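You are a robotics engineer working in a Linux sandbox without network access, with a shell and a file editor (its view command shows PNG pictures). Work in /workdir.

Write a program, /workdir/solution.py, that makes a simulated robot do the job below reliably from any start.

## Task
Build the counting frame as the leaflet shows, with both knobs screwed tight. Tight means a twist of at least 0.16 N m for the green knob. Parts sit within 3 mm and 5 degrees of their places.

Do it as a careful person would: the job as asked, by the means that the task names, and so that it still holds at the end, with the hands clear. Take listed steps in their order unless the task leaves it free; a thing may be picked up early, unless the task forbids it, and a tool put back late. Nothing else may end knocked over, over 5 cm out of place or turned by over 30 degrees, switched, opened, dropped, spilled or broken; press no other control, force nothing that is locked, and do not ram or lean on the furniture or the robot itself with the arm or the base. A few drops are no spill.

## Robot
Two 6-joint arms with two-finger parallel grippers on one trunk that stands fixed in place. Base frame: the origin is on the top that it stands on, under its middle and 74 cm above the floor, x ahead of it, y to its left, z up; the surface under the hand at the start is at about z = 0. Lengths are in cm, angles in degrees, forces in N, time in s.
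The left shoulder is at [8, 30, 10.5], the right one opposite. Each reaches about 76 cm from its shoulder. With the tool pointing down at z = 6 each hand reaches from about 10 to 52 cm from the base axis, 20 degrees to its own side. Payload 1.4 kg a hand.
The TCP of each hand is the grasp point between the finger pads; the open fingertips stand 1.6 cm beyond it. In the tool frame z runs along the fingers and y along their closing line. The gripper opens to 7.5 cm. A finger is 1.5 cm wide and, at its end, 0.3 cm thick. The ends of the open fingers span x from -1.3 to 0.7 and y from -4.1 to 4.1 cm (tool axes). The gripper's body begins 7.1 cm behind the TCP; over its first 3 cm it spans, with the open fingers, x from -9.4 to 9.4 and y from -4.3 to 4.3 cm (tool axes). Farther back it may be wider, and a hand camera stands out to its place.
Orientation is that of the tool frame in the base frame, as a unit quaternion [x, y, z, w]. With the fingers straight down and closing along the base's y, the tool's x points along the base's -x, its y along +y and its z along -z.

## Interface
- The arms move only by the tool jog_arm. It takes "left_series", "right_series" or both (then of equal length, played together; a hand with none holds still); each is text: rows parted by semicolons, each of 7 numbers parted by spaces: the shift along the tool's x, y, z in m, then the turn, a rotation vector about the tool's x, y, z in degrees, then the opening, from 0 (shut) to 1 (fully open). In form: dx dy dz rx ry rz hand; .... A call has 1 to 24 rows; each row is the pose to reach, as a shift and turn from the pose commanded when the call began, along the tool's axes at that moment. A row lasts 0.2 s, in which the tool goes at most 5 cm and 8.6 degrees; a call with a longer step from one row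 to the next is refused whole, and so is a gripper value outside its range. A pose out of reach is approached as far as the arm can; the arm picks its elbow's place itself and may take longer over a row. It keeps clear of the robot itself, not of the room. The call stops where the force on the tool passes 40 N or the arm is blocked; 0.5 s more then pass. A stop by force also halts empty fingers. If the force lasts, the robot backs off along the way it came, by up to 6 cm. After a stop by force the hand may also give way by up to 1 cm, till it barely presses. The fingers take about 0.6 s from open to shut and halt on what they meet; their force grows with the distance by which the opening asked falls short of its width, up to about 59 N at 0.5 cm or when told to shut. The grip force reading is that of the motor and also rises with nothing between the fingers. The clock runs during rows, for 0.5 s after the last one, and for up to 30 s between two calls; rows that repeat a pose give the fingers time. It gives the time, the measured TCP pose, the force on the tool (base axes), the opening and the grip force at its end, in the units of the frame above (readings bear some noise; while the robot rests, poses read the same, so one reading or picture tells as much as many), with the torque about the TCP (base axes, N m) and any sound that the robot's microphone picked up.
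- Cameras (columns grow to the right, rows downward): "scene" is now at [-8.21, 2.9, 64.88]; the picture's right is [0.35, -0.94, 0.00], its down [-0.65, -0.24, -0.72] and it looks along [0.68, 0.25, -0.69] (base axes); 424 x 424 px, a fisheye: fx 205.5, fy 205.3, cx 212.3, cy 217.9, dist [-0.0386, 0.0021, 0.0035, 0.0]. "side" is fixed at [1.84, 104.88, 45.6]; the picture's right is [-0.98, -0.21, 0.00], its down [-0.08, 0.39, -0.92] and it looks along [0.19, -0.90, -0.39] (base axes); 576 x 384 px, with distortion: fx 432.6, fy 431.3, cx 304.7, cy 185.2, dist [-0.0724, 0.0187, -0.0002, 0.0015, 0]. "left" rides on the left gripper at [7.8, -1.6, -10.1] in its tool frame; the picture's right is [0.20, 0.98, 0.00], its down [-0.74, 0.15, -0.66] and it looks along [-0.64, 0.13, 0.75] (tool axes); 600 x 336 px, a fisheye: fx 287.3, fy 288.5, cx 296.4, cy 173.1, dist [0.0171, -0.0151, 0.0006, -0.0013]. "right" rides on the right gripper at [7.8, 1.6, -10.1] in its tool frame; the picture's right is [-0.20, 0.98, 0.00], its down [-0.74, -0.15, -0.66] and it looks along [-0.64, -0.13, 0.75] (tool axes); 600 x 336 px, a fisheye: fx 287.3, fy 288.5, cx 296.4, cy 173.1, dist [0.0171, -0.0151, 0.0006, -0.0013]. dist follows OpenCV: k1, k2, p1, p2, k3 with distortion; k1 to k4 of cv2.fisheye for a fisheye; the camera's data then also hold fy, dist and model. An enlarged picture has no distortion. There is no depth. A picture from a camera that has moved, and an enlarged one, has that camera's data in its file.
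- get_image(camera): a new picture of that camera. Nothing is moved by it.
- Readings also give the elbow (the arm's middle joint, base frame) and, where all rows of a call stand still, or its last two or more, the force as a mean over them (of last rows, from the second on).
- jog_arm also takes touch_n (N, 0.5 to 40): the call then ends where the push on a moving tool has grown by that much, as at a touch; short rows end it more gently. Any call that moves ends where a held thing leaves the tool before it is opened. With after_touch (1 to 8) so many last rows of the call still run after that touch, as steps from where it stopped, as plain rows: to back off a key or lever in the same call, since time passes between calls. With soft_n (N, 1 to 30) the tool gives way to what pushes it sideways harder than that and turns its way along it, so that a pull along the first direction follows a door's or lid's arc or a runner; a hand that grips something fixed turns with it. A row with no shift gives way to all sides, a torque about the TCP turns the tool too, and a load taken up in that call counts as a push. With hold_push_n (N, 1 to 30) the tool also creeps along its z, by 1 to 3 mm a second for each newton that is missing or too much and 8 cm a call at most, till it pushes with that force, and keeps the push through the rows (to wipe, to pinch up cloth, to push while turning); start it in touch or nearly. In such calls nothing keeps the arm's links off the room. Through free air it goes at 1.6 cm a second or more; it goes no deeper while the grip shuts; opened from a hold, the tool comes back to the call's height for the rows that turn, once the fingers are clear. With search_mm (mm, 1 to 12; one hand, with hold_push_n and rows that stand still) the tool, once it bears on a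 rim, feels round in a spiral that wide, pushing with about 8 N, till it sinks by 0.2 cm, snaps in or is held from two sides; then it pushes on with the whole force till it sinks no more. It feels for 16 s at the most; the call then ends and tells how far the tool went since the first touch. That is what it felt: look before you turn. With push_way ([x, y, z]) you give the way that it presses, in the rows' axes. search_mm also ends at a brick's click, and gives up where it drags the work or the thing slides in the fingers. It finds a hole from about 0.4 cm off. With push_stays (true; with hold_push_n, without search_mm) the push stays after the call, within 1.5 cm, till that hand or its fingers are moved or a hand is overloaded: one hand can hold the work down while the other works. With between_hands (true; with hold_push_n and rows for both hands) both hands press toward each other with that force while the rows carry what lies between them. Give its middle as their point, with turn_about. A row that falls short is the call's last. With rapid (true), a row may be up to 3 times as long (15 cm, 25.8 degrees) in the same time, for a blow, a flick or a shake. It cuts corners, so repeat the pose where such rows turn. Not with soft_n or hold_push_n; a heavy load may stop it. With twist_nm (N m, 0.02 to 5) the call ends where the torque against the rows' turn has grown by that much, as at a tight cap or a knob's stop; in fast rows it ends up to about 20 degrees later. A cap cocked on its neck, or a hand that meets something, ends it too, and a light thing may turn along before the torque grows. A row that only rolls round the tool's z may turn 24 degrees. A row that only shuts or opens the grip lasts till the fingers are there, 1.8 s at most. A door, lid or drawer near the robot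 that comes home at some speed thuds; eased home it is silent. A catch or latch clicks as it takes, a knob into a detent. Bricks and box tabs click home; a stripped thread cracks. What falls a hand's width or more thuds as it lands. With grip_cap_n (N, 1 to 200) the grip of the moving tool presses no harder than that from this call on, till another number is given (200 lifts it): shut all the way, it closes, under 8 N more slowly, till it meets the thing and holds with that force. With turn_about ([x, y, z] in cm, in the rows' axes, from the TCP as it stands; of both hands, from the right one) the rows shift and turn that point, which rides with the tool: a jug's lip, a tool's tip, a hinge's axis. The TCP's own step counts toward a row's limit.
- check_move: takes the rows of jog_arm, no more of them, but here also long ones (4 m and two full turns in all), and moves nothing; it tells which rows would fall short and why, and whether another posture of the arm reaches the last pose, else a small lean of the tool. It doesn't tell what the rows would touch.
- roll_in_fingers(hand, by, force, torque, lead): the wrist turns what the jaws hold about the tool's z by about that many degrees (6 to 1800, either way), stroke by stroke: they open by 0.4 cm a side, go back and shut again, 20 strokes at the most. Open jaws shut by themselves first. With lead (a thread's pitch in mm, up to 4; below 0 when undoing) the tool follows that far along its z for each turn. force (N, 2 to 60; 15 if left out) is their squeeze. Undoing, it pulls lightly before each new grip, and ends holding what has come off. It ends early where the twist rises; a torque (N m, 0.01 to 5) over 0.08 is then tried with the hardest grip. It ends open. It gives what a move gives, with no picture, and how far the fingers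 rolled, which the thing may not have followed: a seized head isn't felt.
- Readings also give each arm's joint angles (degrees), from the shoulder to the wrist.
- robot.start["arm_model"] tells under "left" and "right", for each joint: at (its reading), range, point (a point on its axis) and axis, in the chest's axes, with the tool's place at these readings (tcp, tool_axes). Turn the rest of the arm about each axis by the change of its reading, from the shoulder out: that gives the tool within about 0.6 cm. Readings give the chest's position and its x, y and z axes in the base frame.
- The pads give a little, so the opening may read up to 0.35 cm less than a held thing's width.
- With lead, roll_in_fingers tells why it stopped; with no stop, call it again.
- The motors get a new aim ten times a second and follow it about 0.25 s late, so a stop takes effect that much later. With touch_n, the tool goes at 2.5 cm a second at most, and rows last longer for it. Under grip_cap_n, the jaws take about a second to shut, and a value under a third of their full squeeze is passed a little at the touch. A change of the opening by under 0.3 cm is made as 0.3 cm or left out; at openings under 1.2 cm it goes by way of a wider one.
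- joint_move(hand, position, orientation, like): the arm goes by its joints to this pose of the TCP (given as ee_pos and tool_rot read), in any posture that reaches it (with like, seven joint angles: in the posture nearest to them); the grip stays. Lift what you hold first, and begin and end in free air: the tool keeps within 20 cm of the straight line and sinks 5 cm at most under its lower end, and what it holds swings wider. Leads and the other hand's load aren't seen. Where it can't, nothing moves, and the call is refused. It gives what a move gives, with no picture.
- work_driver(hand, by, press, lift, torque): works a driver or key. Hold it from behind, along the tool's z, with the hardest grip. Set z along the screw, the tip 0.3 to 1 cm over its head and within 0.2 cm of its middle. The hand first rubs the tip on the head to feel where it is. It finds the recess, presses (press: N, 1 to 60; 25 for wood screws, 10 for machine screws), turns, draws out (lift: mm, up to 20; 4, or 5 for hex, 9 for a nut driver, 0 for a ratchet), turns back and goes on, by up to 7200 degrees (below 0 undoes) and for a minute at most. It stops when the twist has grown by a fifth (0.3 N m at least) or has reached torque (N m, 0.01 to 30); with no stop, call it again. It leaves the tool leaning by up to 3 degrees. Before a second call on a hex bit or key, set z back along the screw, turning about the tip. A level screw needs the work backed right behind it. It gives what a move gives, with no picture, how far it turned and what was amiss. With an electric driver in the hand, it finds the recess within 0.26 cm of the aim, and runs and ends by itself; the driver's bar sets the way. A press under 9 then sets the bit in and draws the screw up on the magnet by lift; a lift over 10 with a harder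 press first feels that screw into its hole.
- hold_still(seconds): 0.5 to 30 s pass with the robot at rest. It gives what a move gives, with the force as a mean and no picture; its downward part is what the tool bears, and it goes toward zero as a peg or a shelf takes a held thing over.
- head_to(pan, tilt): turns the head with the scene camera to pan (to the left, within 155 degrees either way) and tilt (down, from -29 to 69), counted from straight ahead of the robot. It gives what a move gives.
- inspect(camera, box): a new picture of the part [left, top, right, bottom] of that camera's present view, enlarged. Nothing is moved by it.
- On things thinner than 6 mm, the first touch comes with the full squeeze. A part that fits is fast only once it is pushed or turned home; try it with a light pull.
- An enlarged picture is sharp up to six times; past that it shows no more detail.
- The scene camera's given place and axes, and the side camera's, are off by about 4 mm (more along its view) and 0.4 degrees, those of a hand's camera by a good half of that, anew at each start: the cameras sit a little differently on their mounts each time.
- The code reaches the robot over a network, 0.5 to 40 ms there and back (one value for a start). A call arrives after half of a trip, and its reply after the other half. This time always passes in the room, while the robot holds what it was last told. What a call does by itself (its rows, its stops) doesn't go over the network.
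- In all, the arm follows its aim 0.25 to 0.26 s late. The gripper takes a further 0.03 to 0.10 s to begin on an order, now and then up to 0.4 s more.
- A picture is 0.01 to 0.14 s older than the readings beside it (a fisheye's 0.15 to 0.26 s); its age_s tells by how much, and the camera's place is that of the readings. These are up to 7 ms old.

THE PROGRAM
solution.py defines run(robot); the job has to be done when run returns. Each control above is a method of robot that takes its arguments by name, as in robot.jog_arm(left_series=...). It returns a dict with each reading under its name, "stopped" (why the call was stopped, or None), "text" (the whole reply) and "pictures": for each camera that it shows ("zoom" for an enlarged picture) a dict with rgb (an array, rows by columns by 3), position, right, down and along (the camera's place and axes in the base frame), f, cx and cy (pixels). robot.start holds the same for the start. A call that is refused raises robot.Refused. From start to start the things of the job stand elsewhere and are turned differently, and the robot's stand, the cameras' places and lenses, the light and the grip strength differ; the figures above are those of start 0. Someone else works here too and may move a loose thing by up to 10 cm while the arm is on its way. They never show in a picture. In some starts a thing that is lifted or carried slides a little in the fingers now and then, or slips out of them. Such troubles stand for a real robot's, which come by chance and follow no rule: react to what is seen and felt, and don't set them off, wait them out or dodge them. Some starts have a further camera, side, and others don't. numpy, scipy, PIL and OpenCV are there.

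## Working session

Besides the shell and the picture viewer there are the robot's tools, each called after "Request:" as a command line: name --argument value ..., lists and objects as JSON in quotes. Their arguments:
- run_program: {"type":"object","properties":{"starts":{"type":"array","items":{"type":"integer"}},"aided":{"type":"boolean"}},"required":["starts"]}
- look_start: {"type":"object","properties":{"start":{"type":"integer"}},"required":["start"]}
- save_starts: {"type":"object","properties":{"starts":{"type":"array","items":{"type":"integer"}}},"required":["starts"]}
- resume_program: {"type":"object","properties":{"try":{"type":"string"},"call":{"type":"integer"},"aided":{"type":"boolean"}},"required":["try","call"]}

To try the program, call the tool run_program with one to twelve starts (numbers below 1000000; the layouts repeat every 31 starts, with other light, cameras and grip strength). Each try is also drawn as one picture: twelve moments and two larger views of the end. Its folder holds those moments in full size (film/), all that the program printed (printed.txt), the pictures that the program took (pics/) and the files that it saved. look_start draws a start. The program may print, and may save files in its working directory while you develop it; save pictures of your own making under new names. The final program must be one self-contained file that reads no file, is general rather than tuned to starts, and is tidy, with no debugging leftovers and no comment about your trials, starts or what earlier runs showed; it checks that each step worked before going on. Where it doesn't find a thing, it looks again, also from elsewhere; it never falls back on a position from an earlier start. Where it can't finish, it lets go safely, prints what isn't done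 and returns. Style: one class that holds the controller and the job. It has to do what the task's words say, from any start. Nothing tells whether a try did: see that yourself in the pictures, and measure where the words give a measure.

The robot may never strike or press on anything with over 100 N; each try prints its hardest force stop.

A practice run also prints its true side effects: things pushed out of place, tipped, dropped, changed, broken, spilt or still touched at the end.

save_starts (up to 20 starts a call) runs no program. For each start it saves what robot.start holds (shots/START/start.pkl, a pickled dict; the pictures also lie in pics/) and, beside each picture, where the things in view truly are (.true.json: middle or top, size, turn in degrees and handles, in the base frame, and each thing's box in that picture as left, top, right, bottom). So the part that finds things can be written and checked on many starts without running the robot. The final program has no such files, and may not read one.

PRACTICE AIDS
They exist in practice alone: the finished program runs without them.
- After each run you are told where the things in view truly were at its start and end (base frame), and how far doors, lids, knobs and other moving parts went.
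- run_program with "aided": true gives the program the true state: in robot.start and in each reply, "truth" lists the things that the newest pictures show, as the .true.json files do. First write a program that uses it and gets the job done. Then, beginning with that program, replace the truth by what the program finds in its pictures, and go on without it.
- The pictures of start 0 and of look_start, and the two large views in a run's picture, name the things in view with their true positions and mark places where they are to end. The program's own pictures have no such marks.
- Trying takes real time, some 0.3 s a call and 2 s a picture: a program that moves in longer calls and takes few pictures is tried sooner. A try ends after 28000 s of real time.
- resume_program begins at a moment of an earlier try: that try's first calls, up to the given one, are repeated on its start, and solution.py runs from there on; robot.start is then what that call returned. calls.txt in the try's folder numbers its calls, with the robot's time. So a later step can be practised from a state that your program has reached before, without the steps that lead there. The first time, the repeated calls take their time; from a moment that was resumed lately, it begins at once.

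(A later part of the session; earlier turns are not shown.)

Request:
run_program --starts '[66,74,84,83,57,78,44,32,37,48,59,34]' --aided true

```text
start 66: the program ran to its end; ended at 1890 s after 1133 calls; force stops 0; side effects: none; picture: runs/042_start66/film.png
truly, at the start (base frame, cm): counting frame base middle [22.4, 23.7, 9.3], turned -68.0 degrees; wooden rod middle [27.9, -3.4, 8.5], turned -91.0 degrees; wooden rod middle [27.8, -7.9, 8.5], turned -91.0 degrees; wooden rod middle [27.8, -12.4, 8.5], turned -91.0 degrees; red wooden bead middle [35.0, 53.8, 1.8], turned -112.0 degrees; red wooden bead middle [26.6, 50.3, 1.8], turned -112.0 degrees; yellow wooden bead middle [31.5, 62.2, 1.8], turned -112.0 degrees; yellow wooden bead middle [38.4, 45.5, 1.8], turned -112.0 degrees; yellow wooden bead middle [37.4, 59.7, 1.8], turned -112.0 degrees; blue wooden bead middle [29.0, 56.3, 1.8], turned -112.0 degrees; blue wooden bead middle [32.5, 47.9, 1.8], turned -112.0 degrees; blue wooden bead middle [43.3, 57.3, 1.8], turned -112.0 degrees; blue wooden bead middle [40.9, 51.4, 1.8], turned -112.0 degrees; top rail middle [37.2, 24.8, 0.9], turned -89.0 degrees; green knob middle [47.0, -4.5, 1.2], turned -169.0 degrees; green knob middle [18.0, 6.2, 1.2], turned -38.0 degrees
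truly, at the end (base frame, cm): counting frame base middle [16.5, 26.1, 9.3], turned -115.0 degrees; wooden rod middle [16.5, 26.0, 8.7], turned -55.0 degrees; wooden rod middle [18.6, 30.6, 8.7], turned -35.0 degrees; wooden rod middle [14.5, 21.5, 8.7], turned -79.0 degrees; red wooden bead middle [18.6, 30.5, 6.7], turned -176.0 degrees; red wooden bead middle [18.7, 30.5, 4.1], turned -175.0 degrees; yellow wooden bead middle [16.5, 26.0, 6.7], turned 156.0 degrees; yellow wooden bead middle [16.5, 26.1, 4.1], turned 154.0 degrees; yellow wooden bead middle [16.5, 26.0, 9.3], turned 153.0 degrees; blue wooden bead middle [14.5, 21.5, 4.1], turned 126.0 degrees; blue wooden bead middle [14.5, 21.5, 6.7], turned 141.0 degrees; blue wooden bead middle [14.5, 21.5, 11.9], turned 140.0 degrees; blue wooden bead middle [14.5, 21.5, 9.3], turned 127.0 degrees; top rail middle [16.6, 26.0, 16.7], turned -115.0 degrees; green knob middle [20.6, 35.0, 18.7], turned -159.0 degrees; green knob middle [12.4, 17.1, 18.7], turned -58.0 degrees
NOTE tries 2 [fit_rod('rod', -5.0, 0.7) @54]
Setback: the left hand has no room to turn the knob 2. [tighten(-9.8,) @616]
Setback: no hand can turn the knob 2. [tighten(-9.8,) @878]
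The counting frame is built. [shift_base() @1133]
real time 2472 calls 1133 t 1887.8 [shift_base() @1133]

start 74: the program ran to its end; ended at 1693 s after 994 calls; force stops 0; side effects: none; picture: runs/042_start74/film.png
truly, at the start (base frame, cm): counting frame base middle [20.5, 13.1, 9.3], turned -43.0 degrees; wooden rod middle [25.0, -14.0, 8.5], turned -61.0 degrees; wooden rod middle [27.2, -17.9, 8.5], turned -61.0 degrees; wooden rod middle [29.4, -21.8, 8.5], turned -61.0 degrees; red wooden bead middle [26.4, 41.0, 1.8], turned -83.0 degrees; red wooden bead middle [20.8, 33.9, 1.8], turned -83.0 degrees; yellow wooden bead middle [19.3, 46.6, 1.8], turned -83.0 degrees; yellow wooden bead middle [33.5, 35.4, 1.8], turned -83.0 degrees; yellow wooden bead middle [25.6, 47.3, 1.8], turned -83.0 degrees; blue wooden bead middle [20.0, 40.2, 1.8], turned -83.0 degrees; blue wooden bead middle [27.1, 34.6, 1.8], turned -83.0 degrees; blue wooden bead middle [32.0, 48.1, 1.8], turned -83.0 degrees; blue wooden bead middle [32.7, 41.7, 1.8], turned -83.0 degrees; top rail middle [40.3, 15.0, 0.9], turned -82.0 degrees; green knob middle [18.4, -2.6, 1.2], turned -173.0 degrees; green knob middle [17.5, -13.2, 1.2], turned 173.0 degrees
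truly, at the end (base frame, cm): counting frame base middle [22.1, 13.5, 9.3], turned -57.0 degrees; wooden rod middle [22.1, 13.5, 8.7], turned -59.0 degrees; wooden rod middle [19.4, 17.6, 8.7], turned 20.0 degrees; wooden rod middle [24.9, 9.3, 8.7], turned -45.0 degrees; red wooden bead middle [19.4, 17.6, 4.1], turned 173.0 degrees; red wooden bead middle [19.4, 17.6, 6.7], turned 143.0 degrees; yellow wooden bead middle [22.1, 13.4, 9.3], turned 133.0 degrees; yellow wooden bead middle [22.1, 13.4, 4.1], turned -158.0 degrees; yellow wooden bead middle [22.1, 13.4, 6.7], turned -169.0 degrees; blue wooden bead middle [24.9, 9.3, 11.9], turned 136.0 degrees; blue wooden bead middle [24.9, 9.2, 9.3], turned -171.0 degrees; blue wooden bead middle [24.9, 9.2, 6.7], turned -169.0 degrees; blue wooden bead middle [24.9, 9.2, 4.1], turned -169.0 degrees; top rail middle [22.1, 13.4, 16.7], turned -57.0 degrees; green knob middle [16.7, 21.6, 18.7], turned -153.0 degrees; green knob middle [27.5, 5.3, 18.7], turned 175.0 degrees
NOTE tries 2 [fit_rod('rod', -5.0, 0.7) @37]
NOTE forced shift base: true [20.1, 12.9, 9.3] yaw -44.0 tilt 0 | est-true [-0.18  0.2  -0.  ] lean 0.0 [tighten(-9.8,) @638]
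NOTE after base: true [20.3, 13.0, 9.3] yaw -46.0 tilt 0 | est-true [-0.11  0.14 -0.  ] lean 0.0 [shift_base() @827]
The counting frame is built. [shift_base() @994]
real time 2205 calls 994 t 1690.5 [shift_base() @994]

start 84: the program ran to its end; ended at 1439 s after 862 calls; force stops 0; side effects: none; picture: runs/042_start84/film.png
truly, at the start (base frame, cm): counting frame base middle [30.2, 13.4, 9.3], turned 175.0 degrees; wooden rod middle [42.9, -10.0, 8.5], turned -101.0 degrees; wooden rod middle [42.1, -14.5, 8.5], turned -101.0 degrees; wooden rod middle [41.2, -18.9, 8.5], turned -101.0 degrees; red wooden bead middle [37.3, 33.9, 1.8], turned -94.0 degrees; red wooden bead middle [30.4, 28.0, 1.8], turned -94.0 degrees; yellow wooden bead middle [31.3, 40.7, 1.8], turned -94.0 degrees; yellow wooden bead middle [43.2, 27.1, 1.8], turned -94.0 degrees; yellow wooden bead middle [37.7, 40.3, 1.8], turned -94.0 degrees; blue wooden bead middle [30.9, 34.4, 1.8], turned -94.0 degrees; blue wooden bead middle [36.8, 27.5, 1.8], turned -94.0 degrees; blue wooden bead middle [44.1, 39.8, 1.8], turned -94.0 degrees; blue wooden bead middle [43.6, 33.5, 1.8], turned -94.0 degrees; top rail middle [15.1, -7.2, 0.9], turned -103.0 degrees; green knob middle [33.7, -18.5, 1.2], turned 112.0 degrees; green knob middle [32.8, 4.1, 1.2], turned -57.0 degrees
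truly, at the end (base frame, cm): counting frame base middle [31.0, 15.7, 9.3], turned 162.0 degrees; wooden rod middle [35.8, 14.2, 8.7], turned -87.0 degrees; wooden rod middle [26.3, 17.2, 8.7], turned -74.0 degrees; wooden rod middle [31.0, 15.7, 8.7], turned -105.0 degrees; red wooden bead middle [35.9, 14.1, 6.7], turned -137.0 degrees; red wooden bead middle [35.8, 14.1, 4.1], turned -137.0 degrees; yellow wooden bead middle [31.1, 15.7, 9.3], turned -168.0 degrees; yellow wooden bead middle [31.1, 15.7, 6.7], turned -120.0 degrees; yellow wooden bead middle [31.1, 15.6, 4.1], turned -153.0 degrees; blue wooden bead middle [26.3, 17.2, 4.1], turned -152.0 degrees; blue wooden bead middle [26.3, 17.2, 6.7], turned -138.0 degrees; blue wooden bead middle [26.4, 17.2, 11.9], turned -153.0 degrees; blue wooden bead middle [26.4, 17.2, 9.3], turned -130.0 degrees; top rail middle [31.1, 15.7, 16.7], turned -18.0 degrees; green knob middle [40.4, 12.7, 18.7], turned 127.0 degrees; green knob middle [21.7, 18.7, 18.7], turned -98.0 degrees
Setback: the rod 1 is not seen in the right hand. [fit_rod('rod', 0.0, 0.7) @82]
The counting frame is built. [shift_base() @862]
real time 2037 calls 862 t 1435.9 [shift_base() @862]

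start 83: the program ran to its end; ended at 1664 s after 940 calls; force stops 0; side effects: none; picture: runs/042_start83/film.png
truly, at the start (base frame, cm): counting frame base middle [24.5, 8.9, 9.3], turned 153.0 degrees; wooden rod middle [38.5, -9.8, 8.5], turned -109.0 degrees; wooden rod middle [37.0, -14.0, 8.5], turned -109.0 degrees; wooden rod middle [35.6, -18.3, 8.5], turned -109.0 degrees; red wooden bead middle [29.4, 44.1, 1.8], turned -75.0 degrees; red wooden bead middle [24.9, 36.2, 1.8], turned -75.0 degrees; yellow wooden bead middle [21.5, 48.6, 1.8], turned -75.0 degrees; yellow wooden bead middle [37.3, 39.6, 1.8], turned -75.0 degrees; yellow wooden bead middle [27.7, 50.3, 1.8], turned -75.0 degrees; blue wooden bead middle [23.2, 42.4, 1.8], turned -75.0 degrees; blue wooden bead middle [31.1, 37.9, 1.8], turned -75.0 degrees; blue wooden bead middle [33.9, 52.0, 1.8], turned -75.0 degrees; blue wooden bead middle [35.6, 45.8, 1.8], turned -75.0 degrees; top rail middle [41.7, 14.2, 0.9], turned 81.0 degrees; green knob middle [6.3, -10.0, 1.2], turned 65.0 degrees; green knob middle [47.4, -6.3, 1.2], turned 156.0 degrees
truly, at the end (base frame, cm): counting frame base middle [25.3, 9.6, 9.3], turned 149.0 degrees; wooden rod middle [29.6, 7.1, 8.7], turned -123.0 degrees; wooden rod middle [25.3, 9.6, 8.7], turned -109.0 degrees; wooden rod middle [21.0, 12.2, 8.7], turned -64.0 degrees; red wooden bead middle [29.6, 7.1, 4.1], turned -168.0 degrees; red wooden bead middle [29.5, 7.0, 6.7], turned -169.0 degrees; yellow wooden bead middle [25.2, 9.6, 6.7], turned 166.0 degrees; yellow wooden bead middle [25.3, 9.7, 9.3], turned -138.0 degrees; yellow wooden bead middle [25.3, 9.6, 4.1], turned -155.0 degrees; blue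 wooden bead middle [21.0, 12.1, 11.9], turned 161.0 degrees; blue wooden bead middle [21.0, 12.2, 4.1], turned -156.0 degrees; blue wooden bead middle [20.9, 12.2, 9.3], turned -167.0 degrees; blue wooden bead middle [21.0, 12.2, 6.7], turned -168.0 degrees; top rail middle [25.3, 9.6, 16.7], turned 149.0 degrees; green knob middle [16.8, 14.6, 18.7], turned 90.0 degrees; green knob middle [33.7, 4.6, 18.7], turned 143.0 degrees
The counting frame is built. [shift_base() @940]
real time 2125 calls 940 t 1661.3 [shift_base() @940]

start 57: the program ran to its end; ended at 1712 s after 994 calls; force stops 0; side effects: none; picture: runs/042_start57/film.png
truly, at the start (base frame, cm): counting frame base middle [23.8, 10.8, 9.3], turned 133.0 degrees; wooden rod middle [37.8, -6.8, 8.5], turned -104.0 degrees; wooden rod middle [36.7, -11.2, 8.5], turned -104.0 degrees; wooden rod middle [35.6, -15.6, 8.5], turned -104.0 degrees; red wooden bead middle [26.3, 44.3, 1.8], turned -84.0 degrees; red wooden bead middle [20.7, 37.2, 1.8], turned -84.0 degrees; yellow wooden bead middle [19.3, 49.9, 1.8], turned -84.0 degrees; yellow wooden bead middle [33.4, 38.6, 1.8], turned -84.0 degrees; yellow wooden bead middle [25.6, 50.6, 1.8], turned -84.0 degrees; blue wooden bead middle [20.0, 43.6, 1.8], turned -84.0 degrees; blue wooden bead middle [27.0, 37.9, 1.8], turned -84.0 degrees; blue wooden bead middle [32.0, 51.3, 1.8], turned -84.0 degrees; blue wooden bead middle [32.7, 45.0, 1.8], turned -84.0 degrees; top rail middle [42.5, 14.9, 0.9], turned 112.0 degrees; green knob middle [36.1, -23.7, 1.2], turned -41.0 degrees; green knob middle [9.6, -15.7, 1.2], turned -108.0 degrees
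truly, at the end (base frame, cm): counting frame base middle [25.1, 11.5, 9.3], turned 127.0 degrees; wooden rod middle [22.1, 15.5, 8.7], turned -109.0 degrees; wooden rod middle [25.1, 11.5, 8.7], turned -100.0 degrees; wooden rod middle [28.1, 7.5, 8.7], turned -97.0 degrees; red wooden bead middle [28.2, 7.5, 4.1], turned -179.0 degrees; red wooden bead middle [28.1, 7.6, 6.7], turned 151.0 degrees; yellow wooden bead middle [25.1, 11.5, 6.7], turned 152.0 degrees; yellow wooden bead middle [25.1, 11.5, 9.3], turned -149.0 degrees; yellow wooden bead middle [25.1, 11.5, 4.1], turned -162.0 degrees; blue wooden bead middle [22.1, 15.5, 11.9], turned 157.0 degrees; blue wooden bead middle [22.1, 15.5, 9.3], turned -178.0 degrees; blue wooden bead middle [22.1, 15.5, 6.7], turned -178.0 degrees; blue wooden bead middle [22.1, 15.5, 4.1], turned -164.0 degrees; top rail middle [25.1, 11.5, 16.7], turned 127.0 degrees; green knob middle [19.1, 19.3, 18.7], turned 25.0 degrees; green knob middle [31.0, 3.7, 18.7], turned -43.0 degrees
NOTE forced shift base: true [24.9, 11.2, 9.3] yaw 128.0 tilt 0 | est-true [ 0.06  0.12 -0.  ] lean 0.0 [tighten(-9.8,) @625]
NOTE after base: true [25.2, 11.5, 9.3] yaw 127.0 tilt 0 | est-true [ 0.04  0.09 -0.  ] lean 0.0 [shift_base() @757]
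  [863] !! None ["right hand out of reach, approached as far as the arm can: row 1 (row 1: the arm can't take that pose from this posture; short by 0.0 cm and 3.0 degrees [tighten(9.8,) @778]
  [892] !! None ["right hand out of reach, approached as far as the arm can: row 1 (row 1: the arm can't take that pose from this posture; short by 0.0 cm and 3.0 degrees [tighten(9.8,) @778]
  [928] !! None ["right hand out of reach, approached as far as the arm can: row 1 (row 1: the arm can't take that pose from this posture; short by 0.0 cm and 3.0 degrees [tighten(9.8,) @778]
  [943] !! None ["right hand out of reach, approached as far as the arm can: row 1 (row 1: the arm can't take that pose from this posture; short by 0.0 cm and 3.0 degrees [tighten(9.8,) @778]
The counting frame is built. [shift_base() @994]
real time 2279 calls 994 t 1709.5 [shift_base() @994]

start 78: the program ran to its end; ended at 1689 s after 941 calls; force stops 0; side effects: none; picture: runs/042_start78/film.png
truly, at the start (base frame, cm): counting frame base middle [28.1, -16.9, 9.3], turned -3.0 degrees; wooden rod middle [30.9, -39.0, 8.5], turned -89.0 degrees; wooden rod middle [31.0, -43.5, 8.5], turned -89.0 degrees; wooden rod middle [31.0, -47.9, 8.5], turned -89.0 degrees; red wooden bead middle [22.0, 6.2, 1.8], turned -81.0 degrees; red wooden bead middle [16.7, -1.1, 1.8], turned -81.0 degrees; yellow wooden bead middle [14.7, 11.5, 1.8], turned -81.0 degrees; yellow wooden bead middle [29.3, 0.9, 1.8], turned -81.0 degrees; yellow wooden bead middle [21.0, 12.5, 1.8], turned -81.0 degrees; blue wooden bead middle [15.7, 5.2, 1.8], turned -81.0 degrees; blue wooden bead middle [23.0, -0.1, 1.8], turned -81.0 degrees; blue wooden bead middle [27.3, 13.5, 1.8], turned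 -81.0 degrees; blue wooden bead middle [28.3, 7.2, 1.8], turned -81.0 degrees; top rail middle [40.8, -36.7, 0.9], turned -97.0 degrees; green knob middle [51.2, -40.6, 1.2], turned 12.0 degrees; green knob middle [15.8, -25.4, 1.2], turned 102.0 degrees
truly, at the end (base frame, cm): counting frame base middle [28.7, -15.7, 9.3], turned -15.0 degrees; wooden rod middle [33.6, -16.9, 8.7], turned -73.0 degrees; wooden rod middle [28.7, -15.7, 8.7], turned -62.0 degrees; wooden rod middle [23.9, -14.4, 8.7], turned -88.0 degrees; red wooden bead middle [23.9, -14.4, 6.7], turned -154.0 degrees; red wooden bead middle [23.9, -14.4, 4.1], turned -124.0 degrees; yellow wooden bead middle [28.8, -15.6, 4.1], turned -137.0 degrees; yellow wooden bead middle [28.8, -15.7, 9.3], turned -92.0 degrees; yellow wooden bead middle [28.8, -15.7, 6.7], turned -149.0 degrees; blue wooden bead middle [33.6, -16.9, 6.7], turned -138.0 degrees; blue wooden bead middle [33.6, -16.9, 4.1], turned -124.0 degrees; blue wooden bead middle [33.5, -16.9, 11.9], turned -126.0 degrees; blue wooden bead middle [33.6, -16.9, 9.3], turned -124.0 degrees; top rail middle [28.7, -15.7, 16.7], turned -14.0 degrees; green knob middle [19.2, -13.2, 18.7], turned 9.0 degrees; green knob middle [38.2, -18.1, 18.7], turned 171.0 degrees
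Setback: a part is missing. [fit_rod('rod', 5.0, 0.7) @155]
  [490] !! stopped in row 4 (right hand): the held thing left the tool; the commanded pose is now the measured one ['stopped in row 4 (right hand): the held thing left th [fit_rail('rail', 0.0, 15.8) @479]
Setback: the rail has slipped out of the right hand. [fit_rail('rail', 0.0, 15.8) @479]
The counting frame is built. [shift_base() @941]
real time 2113 calls 941 t 1686.1 [shift_base() @941]

start 44: the program ran to its end; ended at 1597 s after 967 calls; force stops 0; side effects: none; picture: runs/042_start44/film.png
truly, at the start (base frame, cm): counting frame base middle [15.1, -8.0, 9.3], turned -146.0 degrees; wooden rod middle [31.9, -36.1, 8.5], turned -90.0 degrees; wooden rod middle [31.9, -40.6, 8.5], turned -90.0 degrees; wooden rod middle [31.9, -45.1, 8.5], turned -90.0 degrees; red wooden bead middle [28.0, 13.6, 1.8], turned -93.0 degrees; red wooden bead middle [21.3, 7.5, 1.8], turned -93.0 degrees; yellow wooden bead middle [22.0, 20.3, 1.8], turned -93.0 degrees; yellow wooden bead middle [34.1, 6.9, 1.8], turned -93.0 degrees; yellow wooden bead middle [28.4, 20.0, 1.8], turned -93.0 degrees; blue wooden bead middle [21.6, 13.9, 1.8], turned -93.0 degrees; blue wooden bead middle [27.7, 7.2, 1.8], turned -93.0 degrees; blue wooden bead middle [34.7, 19.7, 1.8], turned -93.0 degrees; blue wooden bead middle [34.4, 13.3, 1.8], turned -93.0 degrees; top rail middle [39.6, -12.4, 0.9], turned 71.0 degrees; green knob middle [13.5, -37.5, 1.2], turned 124.0 degrees; green knob middle [43.3, -36.8, 1.2], turned 162.0 degrees
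truly, at the end (base frame, cm): counting frame base middle [14.7, -13.6, 9.3], turned -175.0 degrees; wooden rod middle [14.7, -13.6, 8.7], turned -39.0 degrees; wooden rod middle [19.7, -13.1, 8.7], turned -8.0 degrees; wooden rod middle [9.7, -14.0, 8.7], turned -30.0 degrees; red wooden bead middle [19.7, -13.1, 6.7], turned -132.0 degrees; red wooden bead middle [19.7, -13.1, 4.1], turned -125.0 degrees; yellow wooden bead middle [14.7, -13.6, 4.1], turned -125.0 degrees; yellow wooden bead middle [14.7, -13.6, 9.3], turned -94.0 degrees; yellow wooden bead middle [14.7, -13.6, 6.7], turned -121.0 degrees; blue wooden bead middle [9.8, -14.0, 4.1], turned -138.0 degrees; blue wooden bead middle [9.8, -14.0, 9.3], turned -177.0 degrees; blue wooden bead middle [9.8, -14.0, 11.9], turned 155.0 degrees; blue wooden bead middle [9.8, -14.0, 6.7], turned -122.0 degrees; top rail middle [14.7, -13.5, 16.7], turned 5.0 degrees; green knob middle [5.0, -14.4, 18.7], turned -174.0 degrees; green knob middle [24.5, -12.7, 18.7], turned -152.0 degrees
Setback: the rod 3 is not where it was. [fit_rod('rod', 5.0, 0.7) @122]
NOTE forced shift base: true [15.2, -7.9, 9.3] yaw -147.0 tilt 0 | est-true [ 0.15  0.07 -0.  ] lean 0.0 [tighten(-9.8,) @633]
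Setback: the right hand cannot reach [ 14.9 -12.2  20.8]. [shift_base() @758]
The counting frame is built. [shift_base() @967]
real time 2120 calls 967 t 1595.0 [shift_base() @967]

start 32: the program ran to its end; ended at 1990 s after 1123 calls; force stops 0; side effects: none; picture: runs/042_start32/film.png
truly, at the start (base frame, cm): counting frame base middle [17.5, 23.6, 9.3], turned -86.0 degrees; wooden rod middle [31.4, 0.6, 8.5], turned -74.0 degrees; wooden rod middle [32.7, -3.7, 8.5], turned -74.0 degrees; wooden rod middle [33.9, -8.0, 8.5], turned -74.0 degrees; red wooden bead middle [30.5, 50.5, 1.8], turned -85.0 degrees; red wooden bead middle [24.7, 43.5, 1.8], turned -85.0 degrees; yellow wooden bead middle [23.6, 56.3, 1.8], turned -85.0 degrees; yellow wooden bead middle [37.5, 44.7, 1.8], turned -85.0 degrees; yellow wooden bead middle [29.9, 56.9, 1.8], turned -85.0 degrees; blue wooden bead middle [24.2, 49.9, 1.8], turned -85.0 degrees; blue wooden bead middle [31.1, 44.1, 1.8], turned -85.0 degrees; blue wooden bead middle [36.3, 57.5, 1.8], turned -85.0 degrees; blue wooden bead middle [36.9, 51.1, 1.8], turned -85.0 degrees; top rail middle [28.5, 23.9, 0.9], turned 89.0 degrees; green knob middle [52.2, -11.1, 1.2], turned 126.0 degrees; green knob middle [36.6, 9.9, 1.2], turned -61.0 degrees
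truly, at the end (base frame, cm): counting frame base middle [20.0, 13.9, 9.3], turned -91.0 degrees; wooden rod middle [20.0, 8.9, 8.7], turned -103.0 degrees; wooden rod middle [20.0, 13.9, 8.7], turned -89.0 degrees; wooden rod middle [20.1, 18.9, 8.7], turned -77.0 degrees; red wooden bead middle [20.2, 18.9, 6.7], turned -176.0 degrees; red wooden bead middle [20.2, 18.9, 4.1], turned 150.0 degrees; yellow wooden bead middle [20.1, 13.9, 6.7], turned 151.0 degrees; yellow wooden bead middle [20.1, 13.9, 4.1], turned -166.0 degrees; yellow wooden bead middle [20.1, 13.9, 9.3], turned 177.0 degrees; blue wooden bead middle [20.0, 8.9, 4.1], turned 164.0 degrees; blue wooden bead middle [20.0, 8.9, 6.7], turned -179.0 degrees; blue wooden bead middle [20.0, 9.0, 11.9], turned 166.0 degrees; blue wooden bead middle [20.0, 9.0, 9.3], turned 165.0 degrees; top rail middle [20.0, 13.9, 16.7], turned 89.0 degrees; green knob middle [20.2, 23.7, 18.7], turned 140.0 degrees; green knob middle [19.9, 4.1, 18.7], turned -85.0 degrees
NOTE tries 2 [fit_rod('rod', -5.0, 0.7) @73]
Setback: no hand can bring the knob 2 to its place. [start_knob('knob', -9.8, 19.3) @567]
NOTE tries 2 [start_knob('knob', -9.8, 19.3) @604]
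NOTE forced shift base: true [16.7, 11.4, 9.3] yaw -84.0 tilt 0 | est-true [-0.04 -0.01 -0.  ] lean 0.0 [tighten(-9.8,) @705]
NOTE after base: true [18.8, 14.3, 9.3] yaw -84.0 tilt 0 | est-true [-0.01 -0.01 -0.  ] lean 0.0 [shift_base() @958]
  [1036] !! None ["left hand out of reach, approached as far as the arm can: row 1 (row 1: the arm can't take that pose from this posture; short by 0.0 cm and 3.0 degrees [tighten(9.8,) @979]
The counting frame is built. [shift_base() @1123]
real time 2471 calls 1123 t 1987.5 [shift_base() @1123]

start 37: the program ran to its end; ended at 1547 s after 899 calls; force stops 0; side effects: none; picture: runs/042_start37/film.png
truly, at the start (base frame, cm): counting frame base middle [22.1, 16.9, 9.3], turned 15.0 degrees; wooden rod middle [35.5, 0.2, 8.5], turned -61.0 degrees; wooden rod middle [37.7, -3.8, 8.5], turned -61.0 degrees; wooden rod middle [39.9, -7.7, 8.5], turned -61.0 degrees; red wooden bead middle [24.6, 50.7, 1.8], turned -74.0 degrees; red wooden bead middle [20.2, 42.7, 1.8], turned -74.0 degrees; yellow wooden bead middle [16.6, 55.0, 1.8], turned -74.0 degrees; yellow wooden bead middle [32.5, 46.3, 1.8], turned -74.0 degrees; yellow wooden bead middle [22.8, 56.8, 1.8], turned -74.0 degrees; blue wooden bead middle [18.4, 48.9, 1.8], turned -74.0 degrees; blue wooden bead middle [26.3, 44.5, 1.8], turned -74.0 degrees; blue wooden bead middle [28.9, 58.6, 1.8], turned -74.0 degrees; blue wooden bead middle [30.7, 52.4, 1.8], turned -74.0 degrees; top rail middle [42.0, 18.7, 0.9], turned 76.0 degrees; green knob middle [16.5, -9.9, 1.2], turned 136.0 degrees; green knob middle [18.4, 1.4, 1.2], turned -112.0 degrees
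truly, at the end (base frame, cm): counting frame base middle [21.8, 17.6, 9.3], turned 13.0 degrees; wooden rod middle [21.8, 17.6, 8.7], turned -76.0 degrees; wooden rod middle [26.7, 18.7, 8.7], turned -19.0 degrees; wooden rod middle [17.0, 16.4, 8.7], turned 2.0 degrees; red wooden bead middle [17.0, 16.5, 4.1], turned 164.0 degrees; red wooden bead middle [17.0, 16.5, 6.7], turned 135.0 degrees; yellow wooden bead middle [21.9, 17.6, 6.7], turned -179.0 degrees; yellow wooden bead middle [21.9, 17.5, 9.3], turned -139.0 degrees; yellow wooden bead middle [21.8, 17.5, 4.1], turned -149.0 degrees; blue wooden bead middle [26.7, 18.7, 11.9], turned -163.0 degrees; blue wooden bead middle [26.7, 18.7, 4.1], turned -151.0 degrees; blue wooden bead middle [26.7, 18.7, 9.3], turned -148.0 degrees; blue wooden bead middle [26.7, 18.7, 6.7], turned -135.0 degrees; top rail middle [21.9, 17.6, 16.7], turned -167.0 degrees; green knob middle [31.4, 19.8, 18.7], turned -160.0 degrees; green knob middle [12.3, 15.3, 18.7], turned -98.0 degrees
Setback: the blue 4 is not where it was. [thread_bead('blue', 5.0, 9.3) @403]
The counting frame is built. [shift_base() @899]
real time 2065 calls 899 t 1543.2 [shift_base() @899]

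start 48: the program ran to its end; ended at 1747 s after 983 calls; force stops 0; side effects: none; picture: runs/042_start48/film.png
truly, at the start (base frame, cm): counting frame base middle [10.0, -13.4, 9.3], turned 180.0 degrees; wooden rod middle [38.9, -22.5, 8.5], turned -111.0 degrees; wooden rod middle [37.3, -26.7, 8.5], turned -111.0 degrees; wooden rod middle [35.6, -30.9, 8.5], turned -111.0 degrees; red wooden bead middle [35.2, 35.4, 1.8], turned -113.0 degrees; red wooden bead middle [26.8, 32.0, 1.8], turned -113.0 degrees; yellow wooden bead middle [31.8, 43.8, 1.8], turned -113.0 degrees; yellow wooden bead middle [38.5, 27.0, 1.8], turned -113.0 degrees; yellow wooden bead middle [37.7, 41.3, 1.8], turned -113.0 degrees; blue wooden bead middle [29.3, 37.9, 1.8], turned -113.0 degrees; blue wooden bead middle [32.6, 29.5, 1.8], turned -113.0 degrees; blue wooden bead middle [43.6, 38.7, 1.8], turned -113.0 degrees; blue wooden bead middle [41.0, 32.8, 1.8], turned -113.0 degrees; top rail middle [28.2, -5.2, 0.9], turned -83.0 degrees; green knob middle [40.0, 7.4, 1.2], turned -59.0 degrees; green knob middle [18.0, -26.9, 1.2], turned -146.0 degrees
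truly, at the end (base frame, cm): counting frame base middle [11.8, -11.5, 9.3], turned -163.0 degrees; wooden rod middle [11.8, -11.5, 8.7], turned -11.0 degrees; wooden rod middle [7.0, -12.9, 8.7], turned -6.0 degrees; wooden rod middle [16.6, -10.0, 8.7], turned -61.0 degrees; red wooden bead middle [16.6, -9.9, 6.7], turned -161.0 degrees; red wooden bead middle [16.6, -9.9, 4.1], turned 145.0 degrees; yellow wooden bead middle [11.8, -11.5, 6.7], turned 114.0 degrees; yellow wooden bead middle [11.8, -11.4, 9.3], turned 179.0 degrees; yellow wooden bead middle [11.8, -11.4, 4.1], turned -146.0 degrees; blue wooden bead middle [7.1, -12.9, 6.7], turned 117.0 degrees; blue wooden bead middle [7.0, -12.9, 4.1], turned 151.0 degrees; blue wooden bead middle [7.1, -12.9, 11.9], turned 164.0 degrees; blue wooden bead middle [7.1, -12.9, 9.3], turned 145.0 degrees; top rail middle [11.8, -11.5, 16.7], turned -163.0 degrees; green knob middle [21.2, -8.6, 18.7], turned -44.0 degrees; green knob middle [2.5, -14.3, 18.7], turned -154.0 degrees
NOTE forced shift base: true [12.3, -10.6, 9.3] yaw -167.0 tilt 0 | est-true [-0.16  0.11 -0.  ] lean 0.0 [tighten(-9.8,) @625]
NOTE after base: true [12.3, -10.6, 9.3] yaw -167.0 tilt 0 | est-true [-0.16  0.11 -0.  ] lean 0.0 [shift_base() @761]
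The counting frame is built. [shift_base() @983]
real time 2315 calls 983 t 1743.8 [shift_base() @983]

start 59: the program ran to its end; ended at 1721 s after 1014 calls; force stops 0; side effects: none; picture: runs/042_start59/film.png
truly, at the start (base frame, cm): counting frame base middle [14.3, 13.8, 9.3], turned 6.0 degrees; wooden rod middle [43.5, 8.6, 8.5], turned -106.0 degrees; wooden rod middle [42.3, 4.3, 8.5], turned -106.0 degrees; wooden rod middle [41.1, -0.1, 8.5], turned -106.0 degrees; red wooden bead middle [29.8, 52.9, 1.8], turned -106.0 degrees; red wooden bead middle [21.9, 48.4, 1.8], turned -106.0 degrees; yellow wooden bead middle [25.3, 60.8, 1.8], turned -106.0 degrees; yellow wooden bead middle [34.2, 45.0, 1.8], turned -106.0 degrees; yellow wooden bead middle [31.5, 59.0, 1.8], turned -106.0 degrees; blue wooden bead middle [23.6, 54.6, 1.8], turned -106.0 degrees; blue wooden bead middle [28.1, 46.7, 1.8], turned -106.0 degrees; blue wooden bead middle [37.7, 57.3, 1.8], turned -106.0 degrees; blue wooden bead middle [35.9, 51.2, 1.8], turned -106.0 degrees; top rail middle [33.3, 33.4, 0.9], turned -180.0 degrees; green knob middle [34.6, 16.3, 1.2], turned -16.0 degrees; green knob middle [46.0, 23.5, 1.2], turned 43.0 degrees
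truly, at the end (base frame, cm): counting frame base middle [14.8, 14.2, 9.3], turned 32.0 degrees; wooden rod middle [10.5, 11.5, 8.7], turned -137.0 degrees; wooden rod middle [14.8, 14.1, 8.7], turned -137.0 degrees; wooden rod middle [19.0, 16.8, 8.7], turned -107.0 degrees; red wooden bead middle [10.6, 11.5, 6.7], turned 149.0 degrees; red wooden bead middle [10.5, 11.6, 4.1], turned 137.0 degrees; yellow wooden bead middle [14.7, 14.2, 4.1], turned 164.0 degrees; yellow wooden bead middle [14.8, 14.1, 9.3], turned -178.0 degrees; yellow wooden bead middle [14.8, 14.2, 6.7], turned 163.0 degrees; blue wooden bead middle [19.0, 16.7, 4.1], turned 178.0 degrees; blue wooden bead middle [19.0, 16.8, 6.7], turned -166.0 degrees; blue wooden bead middle [19.1, 16.7, 11.9], turned -167.0 degrees; blue wooden bead middle [19.0, 16.7, 9.3], turned -166.0 degrees; top rail middle [14.8, 14.1, 16.7], turned 32.0 degrees; green knob middle [23.1, 19.3, 18.7], turned 23.0 degrees; green knob middle [6.4, 9.0, 18.7], turned -34.0 degrees
The counting frame is built. [shift_base() @1014]
real time 2274 calls 1014 t 1719.2 [shift_base() @1014]

start 34: the program ran to its end; ended at 1659 s after 922 calls; force stops 0; side effects: none; picture: runs/042_start34/film.png
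truly, at the start (base frame, cm): counting frame base middle [29.0, -3.1, 9.3], turned -96.0 degrees; wooden rod middle [34.9, -23.3, 8.5], turned -111.0 degrees; wooden rod middle [33.2, -27.5, 8.5], turned -111.0 degrees; wooden rod middle [31.6, -31.7, 8.5], turned -111.0 degrees; red wooden bead middle [32.4, 29.9, 1.8], turned -107.0 degrees; red wooden bead middle [24.5, 25.6, 1.8], turned -107.0 degrees; yellow wooden bead middle [28.2, 37.8, 1.8], turned -107.0 degrees; yellow wooden bead middle [36.7, 21.9, 1.8], turned -107.0 degrees; yellow wooden bead middle [34.3, 36.0, 1.8], turned -107.0 degrees; blue wooden bead middle [26.3, 31.7, 1.8], turned -107.0 degrees; blue wooden bead middle [30.6, 23.7, 1.8], turned -107.0 degrees; blue wooden bead middle [40.4, 34.1, 1.8], turned -107.0 degrees; blue wooden bead middle [38.6, 28.0, 1.8], turned -107.0 degrees; top rail middle [41.5, -2.8, 0.9], turned -88.0 degrees; green knob middle [10.9, -14.1, 1.2], turned 178.0 degrees; green knob middle [45.0, -36.3, 1.2], turned 166.0 degrees
truly, at the end (base frame, cm): counting frame base middle [29.1, -2.9, 9.3], turned -97.0 degrees; wooden rod middle [28.5, -7.8, 8.7], turned -61.0 degrees; wooden rod middle [29.2, -2.9, 8.7], turned -27.0 degrees; wooden rod middle [29.8, 2.1, 8.7], turned -41.0 degrees; red wooden bead middle [29.7, 2.1, 4.1], turned -168.0 degrees; red wooden bead middle [29.7, 2.1, 6.7], turned 161.0 degrees; yellow wooden bead middle [29.2, -2.9, 9.3], turned 149.0 degrees; yellow wooden bead middle [29.2, -2.9, 6.7], turned -168.0 degrees; yellow wooden bead middle [29.1, -2.8, 4.1], turned -168.0 degrees; blue wooden bead middle [28.6, -7.8, 11.9], turned 162.0 degrees; blue wooden bead middle [28.5, -7.7, 4.1], turned -169.0 degrees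; blue wooden bead middle [28.6, -7.8, 9.3], turned 179.0 degrees; blue wooden bead middle [28.6, -7.8, 6.7], turned -167.0 degrees; top rail middle [29.1, -2.8, 16.7], turned -97.0 degrees; green knob middle [30.3, 6.8, 18.7], turned -114.0 degrees; green knob middle [27.9, -12.6, 18.7], turned -142.0 degrees
The counting frame is built. [shift_base() @922]
real time 2038 calls 922 t 1655.2 [shift_base() @922]
```

```bash
cd /workdir; grep "^==\|APPROACH\|Setback\|base: true" runs/042_start66/log.txt | sed -n '/tighten(-9.8/,$p' | cut -c1-150; sed -n '/== tighten(-9.8/,/Setback/p' runs/042_start66/log.txt | grep swing | head -30 | sed 's/M \[.*true \[\(.*\)\] yaw.*est-true.*true/ \1 |/' | cut -c1-120 | awk 'NR%2'
```

```text
== tighten(-9.8,) real 1229: call 616 t=972.7
APPROACH left knob 2 [23.01 33.57 20.09] tilt 35
Setback: the left hand has no room to turn the knob 2.
     base: true [18.4, 24.8, 9.3] yaw -84.0 tilt 0 | est-true [0.18 0.43 0.  ] lean 0.0
== shift_base() real 1744: call 844 t=1343.3
APPROACH right rail [19.23 19.5  17.55] tilt 43
     base: true [16.5, 25.9, 9.3] yaw -96.0 tilt 0 | est-true [0.17 0.33 0.  ] lean 0.0
== tighten(-9.8,) real 1807: call 878 t=1408.7
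Setback: no hand can turn the knob 2.
     base: true [16.5, 25.9, 9.3] yaw -96.0 tilt 0 | est-true [0.16 0.33 0.  ] lean 0.0
== shift_base() real 1817: call 887 t=1408.7
APPROACH right rail [16.11 20.56 17.65] tilt 35
     base: true [17.3, 26.4, 9.3] yaw -107.0 tilt 0 | est-true [0.2  0.34 0.  ] lean 0.0
== tighten(-9.8,) real 1878: call 909 t=1467.6
APPROACH left knob 2 [19.56 35.86 19.56] tilt 35
== tighten(9.8,) real 2023: call 970 t=1564.0
APPROACH right knob 1 [12.87 16.85 19.92] tilt 43
     base: true [16.5, 26.1, 9.3] yaw -115.0 tilt 0 | est-true [0.31 0.27 0.  ] lean 0.0
== shift_base() real 2472: call 1133 t=1887.8
  [625] swing 6 0 None [ 41. -31.]  23.6, 33.1, 19.3 | [24.7, 23.3, 9.3] yaw -84.0 tilt 0 
  [639] swing 6 0 None [ 42. -30.]  23.2, 33.0, 19.2 | [24.5, 23.2, 9.3] yaw -82.0 tilt 0 
  [653] swing 6 0 None [ 42. -30.]  23.0, 33.4, 19.2 | [23.8, 23.6, 9.3] yaw -85.0 tilt 1 
  [667] swing 6 0 None [ 43. -23.]  22.7, 33.7, 19.2 | [23.4, 23.9, 9.3] yaw -85.0 tilt 1 
  [682] swing 6 0 None [ 45. -21.]  22.7, 34.1, 19.2 | [23.2, 24.3, 9.4] yaw -86.0 tilt 1 
  [698] swing 6 0 None [ 46. -20.]  21.8, 34.2, 19.1 | [22.6, 24.4, 9.4] yaw -85.0 tilt 1 
  [712] swing 6 0 None [ 41. -19.]  21.6, 34.3, 19.1 | [22.2, 24.5, 9.4] yaw -86.0 tilt 1 
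  [726] swing 6 0 None [ 41. -19.]  21.4, 34.3, 19.1 | [21.6, 24.5, 9.4] yaw -87.0 tilt 2 
  [740] swing 6 0 None [ 42. -12.]  21.1, 34.4, 19.1 | [21.0, 24.6, 9.4] yaw -89.0 tilt 2 
  [756] swing 6 0 None [ 37. -11.]  20.3, 34.6, 19.0 | [20.3, 24.8, 9.4] yaw -89.0 tilt 1 
  [768] swing 6 0 None [ 38. -10.]  20.1, 34.6, 19.0 | [20.2, 24.8, 9.4] yaw -88.0 tilt 1 
  [782] swing 6 0 None [ 38. -10.]  20.2, 34.6, 19.0 | [20.1, 24.8, 9.4] yaw -89.0 tilt 2 
  [796] swing 6 0 None [38. -4.]  19.7, 34.7, 18.9 | [19.8, 24.9, 9.4] yaw -87.0 tilt 2 
  [809] swing 6 0 None [39. -3.]  18.3, 34.6, 18.8 | [18.9, 24.8, 9.3] yaw -87.0 tilt 0 
  [822] swing 6 0 None [34.  4.]  18.2, 34.6, 18.8 | [18.8, 24.8, 9.3] yaw -86.0 tilt 1 
```

```bash
cd /workdir && grep -B14 -A2 -m1 "slipped" runs/042_start78/log.txt | cut -c1-200;  grep "APPROACH.* rail" runs/041_start27/log.txt runs/042_start78/log.txt; echo; grep -B9 -m1 "is not seen in the right" runs/042_start84/log.txt | cut -c1-330; echo; grep -B3 -m1 "a part is missing" runs/042_start78/log.txt | cut -c1-200; grep -A8 -m1 "SURVEY" runs/042_start78/log.txt | cut -c1-150
```

```text
  done blue 2: true [33.1, -17.1, 11.9] yaw -114.0 tilt 0 | est-true [0.05 0.11 0.  ] lean 0.0
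== fit_rail('rail', 0.0, 15.8) real 948: call 479 t=826.8
APPROACH right rail [ 40.92 -35.96   1.99] tilt 27
  [481] travel right [ 0.16 -0.12  0.15] rot [-0.1 -0.6 -0.3] [ -1.  25.  89.  73. 118. 100.] 2.7
  [482] confirm right ('rail',) 0.63/165 | 0.66/164 [-0. -0. -0.] 
  [483] glide [ 0.05 -0.01 -0.04] rot [ 0.1  0.1 -0. ] F [2.3, 0.9, 1.7]
  [484] confirm right ('rail',) 0.60/174 | 0.62/172 [-0. -0. -0.] 
  [485] glide [0.1  0.11 0.01] rot [ 0.2 -0.2  0.1] F [-0.2, 2.0, 1.9]
  [485] at rail: true [40.8, -36.7, 0.9] yaw -97.0 tilt 0 | est-true [ 0.04  0.12 -0.05] lean 0.0
  [486] see right f287 rail:0.59/184 [-0.  0. -0.]
  [488] glide [-0.16 -0.    0.11] rot [0.1 0.9 0.2] F [-0.5, 1.5, -3.8]
  [489] confirm right ('rail',) 0.72/141 | 0.72/141 [ 0.09  0.04 -0.03] 
  [489] taken: width 3.15 grip [ 0.22 -0.    2.18] rail: true [40.8, -36.8, 4.1] yaw -97.0 tilt 1 | est-true [0.05 0.18 0.09] lean 1.0
  [490] !! stopped in row 4 (right hand): the held thing left the tool; the commanded pose is now the measured one ['stopped in row 4 (right hand): the held thing left the tool; the commanded pose is 
Setback: the rail has slipped out of the right hand.
  [493] glide [-0.13 -0.1   0.06] rot [ 0.1  0.3 -0.1] F [-7.1, -2.1, -3.8]
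  [495] travel right  [-140.   14.   61.   83.   91.    3.] 2.9
runs/041_start27/log.txt:APPROACH right rail [ 37.56 -15.28   1.99] tilt 27
runs/041_start27/log.txt:APPROACH right rail [ 37.03 -15.02   2.06] tilt 20
runs/042_start78/log.txt:APPROACH right rail [ 40.92 -35.96   1.99] tilt 27
runs/042_start78/log.txt:APPROACH right rail [ 41.35 -36.     1.99] tilt 27

  [101] confirm right ('rod 1',) 0.77/53 | 0.78/53 [-0.06 -0.22 -0.03] 
  [102] confirm scene ('rod 1',) 0.83/44 + 0.72/52 | 0.83/44 + 0.72/52 | 0.83/44 + 0.72/52 [ 0.09 -0.04 -0.07] 
  [102] taken: width 0.86 grip [ 4.7  -0.01 10.82] rod 1: true [41.3, -19.0, 11.6] yaw -101.0 tilt 0 | est-true [-0.24  0.02 -0.01] lean 0.2
  [104] travel right [0.09 0.32 0.21] rot [ 0.7 -0.6  0. ] [59. 43. 36. 75. 84. -8.] 5.4
  [105] confirm right ('rod 1', 'base') 0.51/51 0.63/249 | 0.51/53 0.63/249 | 0.51/51 0.63/250 [-0.07 -0.17 -0.32] [-0.09 -0.01 -0.  ] 
  [109] confirm scene ('rod 1', 'base') 0.34/44 0.72/284 + 0.51/51 0.63/248 | 0.34/43 0.72/284 + 0.48/49 0.63/248 | 0.40/42 0.70/253 + 0.51/56 0.63/251 | 0.34/44 0.72/284 + 0.51/51 0.63/248 | 0.34/44 0.72/284 + 0.51/51 0.63/248 [ 0.02 -0.16 -0.34] [-0.04  0.02 -0.  ] 
  [111] settle x1 0.14 -> 0.03
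  [114] confirm right ['rod 1'] 0.48/51 + 0.57/175 + 0.06/41 [-0.1   0.34  0.09] 
  [114] confirm right ['rod 1'] 0.48/51 + 0.57/175 + 0.06/41 | 0.46/53 + 0.58/181 + 0.21/42 | 0.45/56 + 0.58/181 + 0.19/42 [-0.1   0.34  0.09] 
Setback: the rod 1 is not seen in the right hand.

  [155] shows right rod 2 [ 0.38 46.  ]
  done rod 2: true [28.1, -16.9, 8.7] yaw -46.0 tilt 0 | est-true [ 0.11  0.11 -0.  ] lean 0.1
== fit_rod('rod', 5.0, 0.7) real 405: call 155 t=328.3
Setback: a part is missing.
SURVEY wanting ['rod']
     base: true [28.1, -16.9, 9.3] yaw -3.0 tilt 0 | est-true [-0.1 -0.  -0. ] lean 0.0
     rail: true [40.8, -36.7, 0.9] yaw -97.0 tilt 0 | est-true [-0.16 -0.11 -0.05] lean 0.0
     rod 1: true [31.0, -47.9, 8.5] yaw -89.0 tilt 0 | est-true [-0.16 -0.09 -0.01] lean 0.7
     rod 2: true [31.0, -43.5, 8.5] yaw -89.0 tilt 0 | est-true [-0.22  0.02 -0.01] lean 1.0
     red 1: true [22.0, 6.2, 1.8] yaw -81.0 tilt 0 | est-true [-0.05  0.15 -0.  ] lean 0.0
     red 2: true [16.7, -1.1, 1.8] yaw -81.0 tilt 0 | est-true [-0.13  0.11  0.  ] lean 0.0
     yellow 1: true [29.3, 0.9, 1.8] yaw -81.0 tilt 0 | est-true [-0.02  0.09  0.  ] lean 0.0
     yellow 2: true [21.0, 12.5, 1.8] yaw -81.0 tilt 0 | est-true [-0.04  0.22  0.  ] lean 0.0
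```

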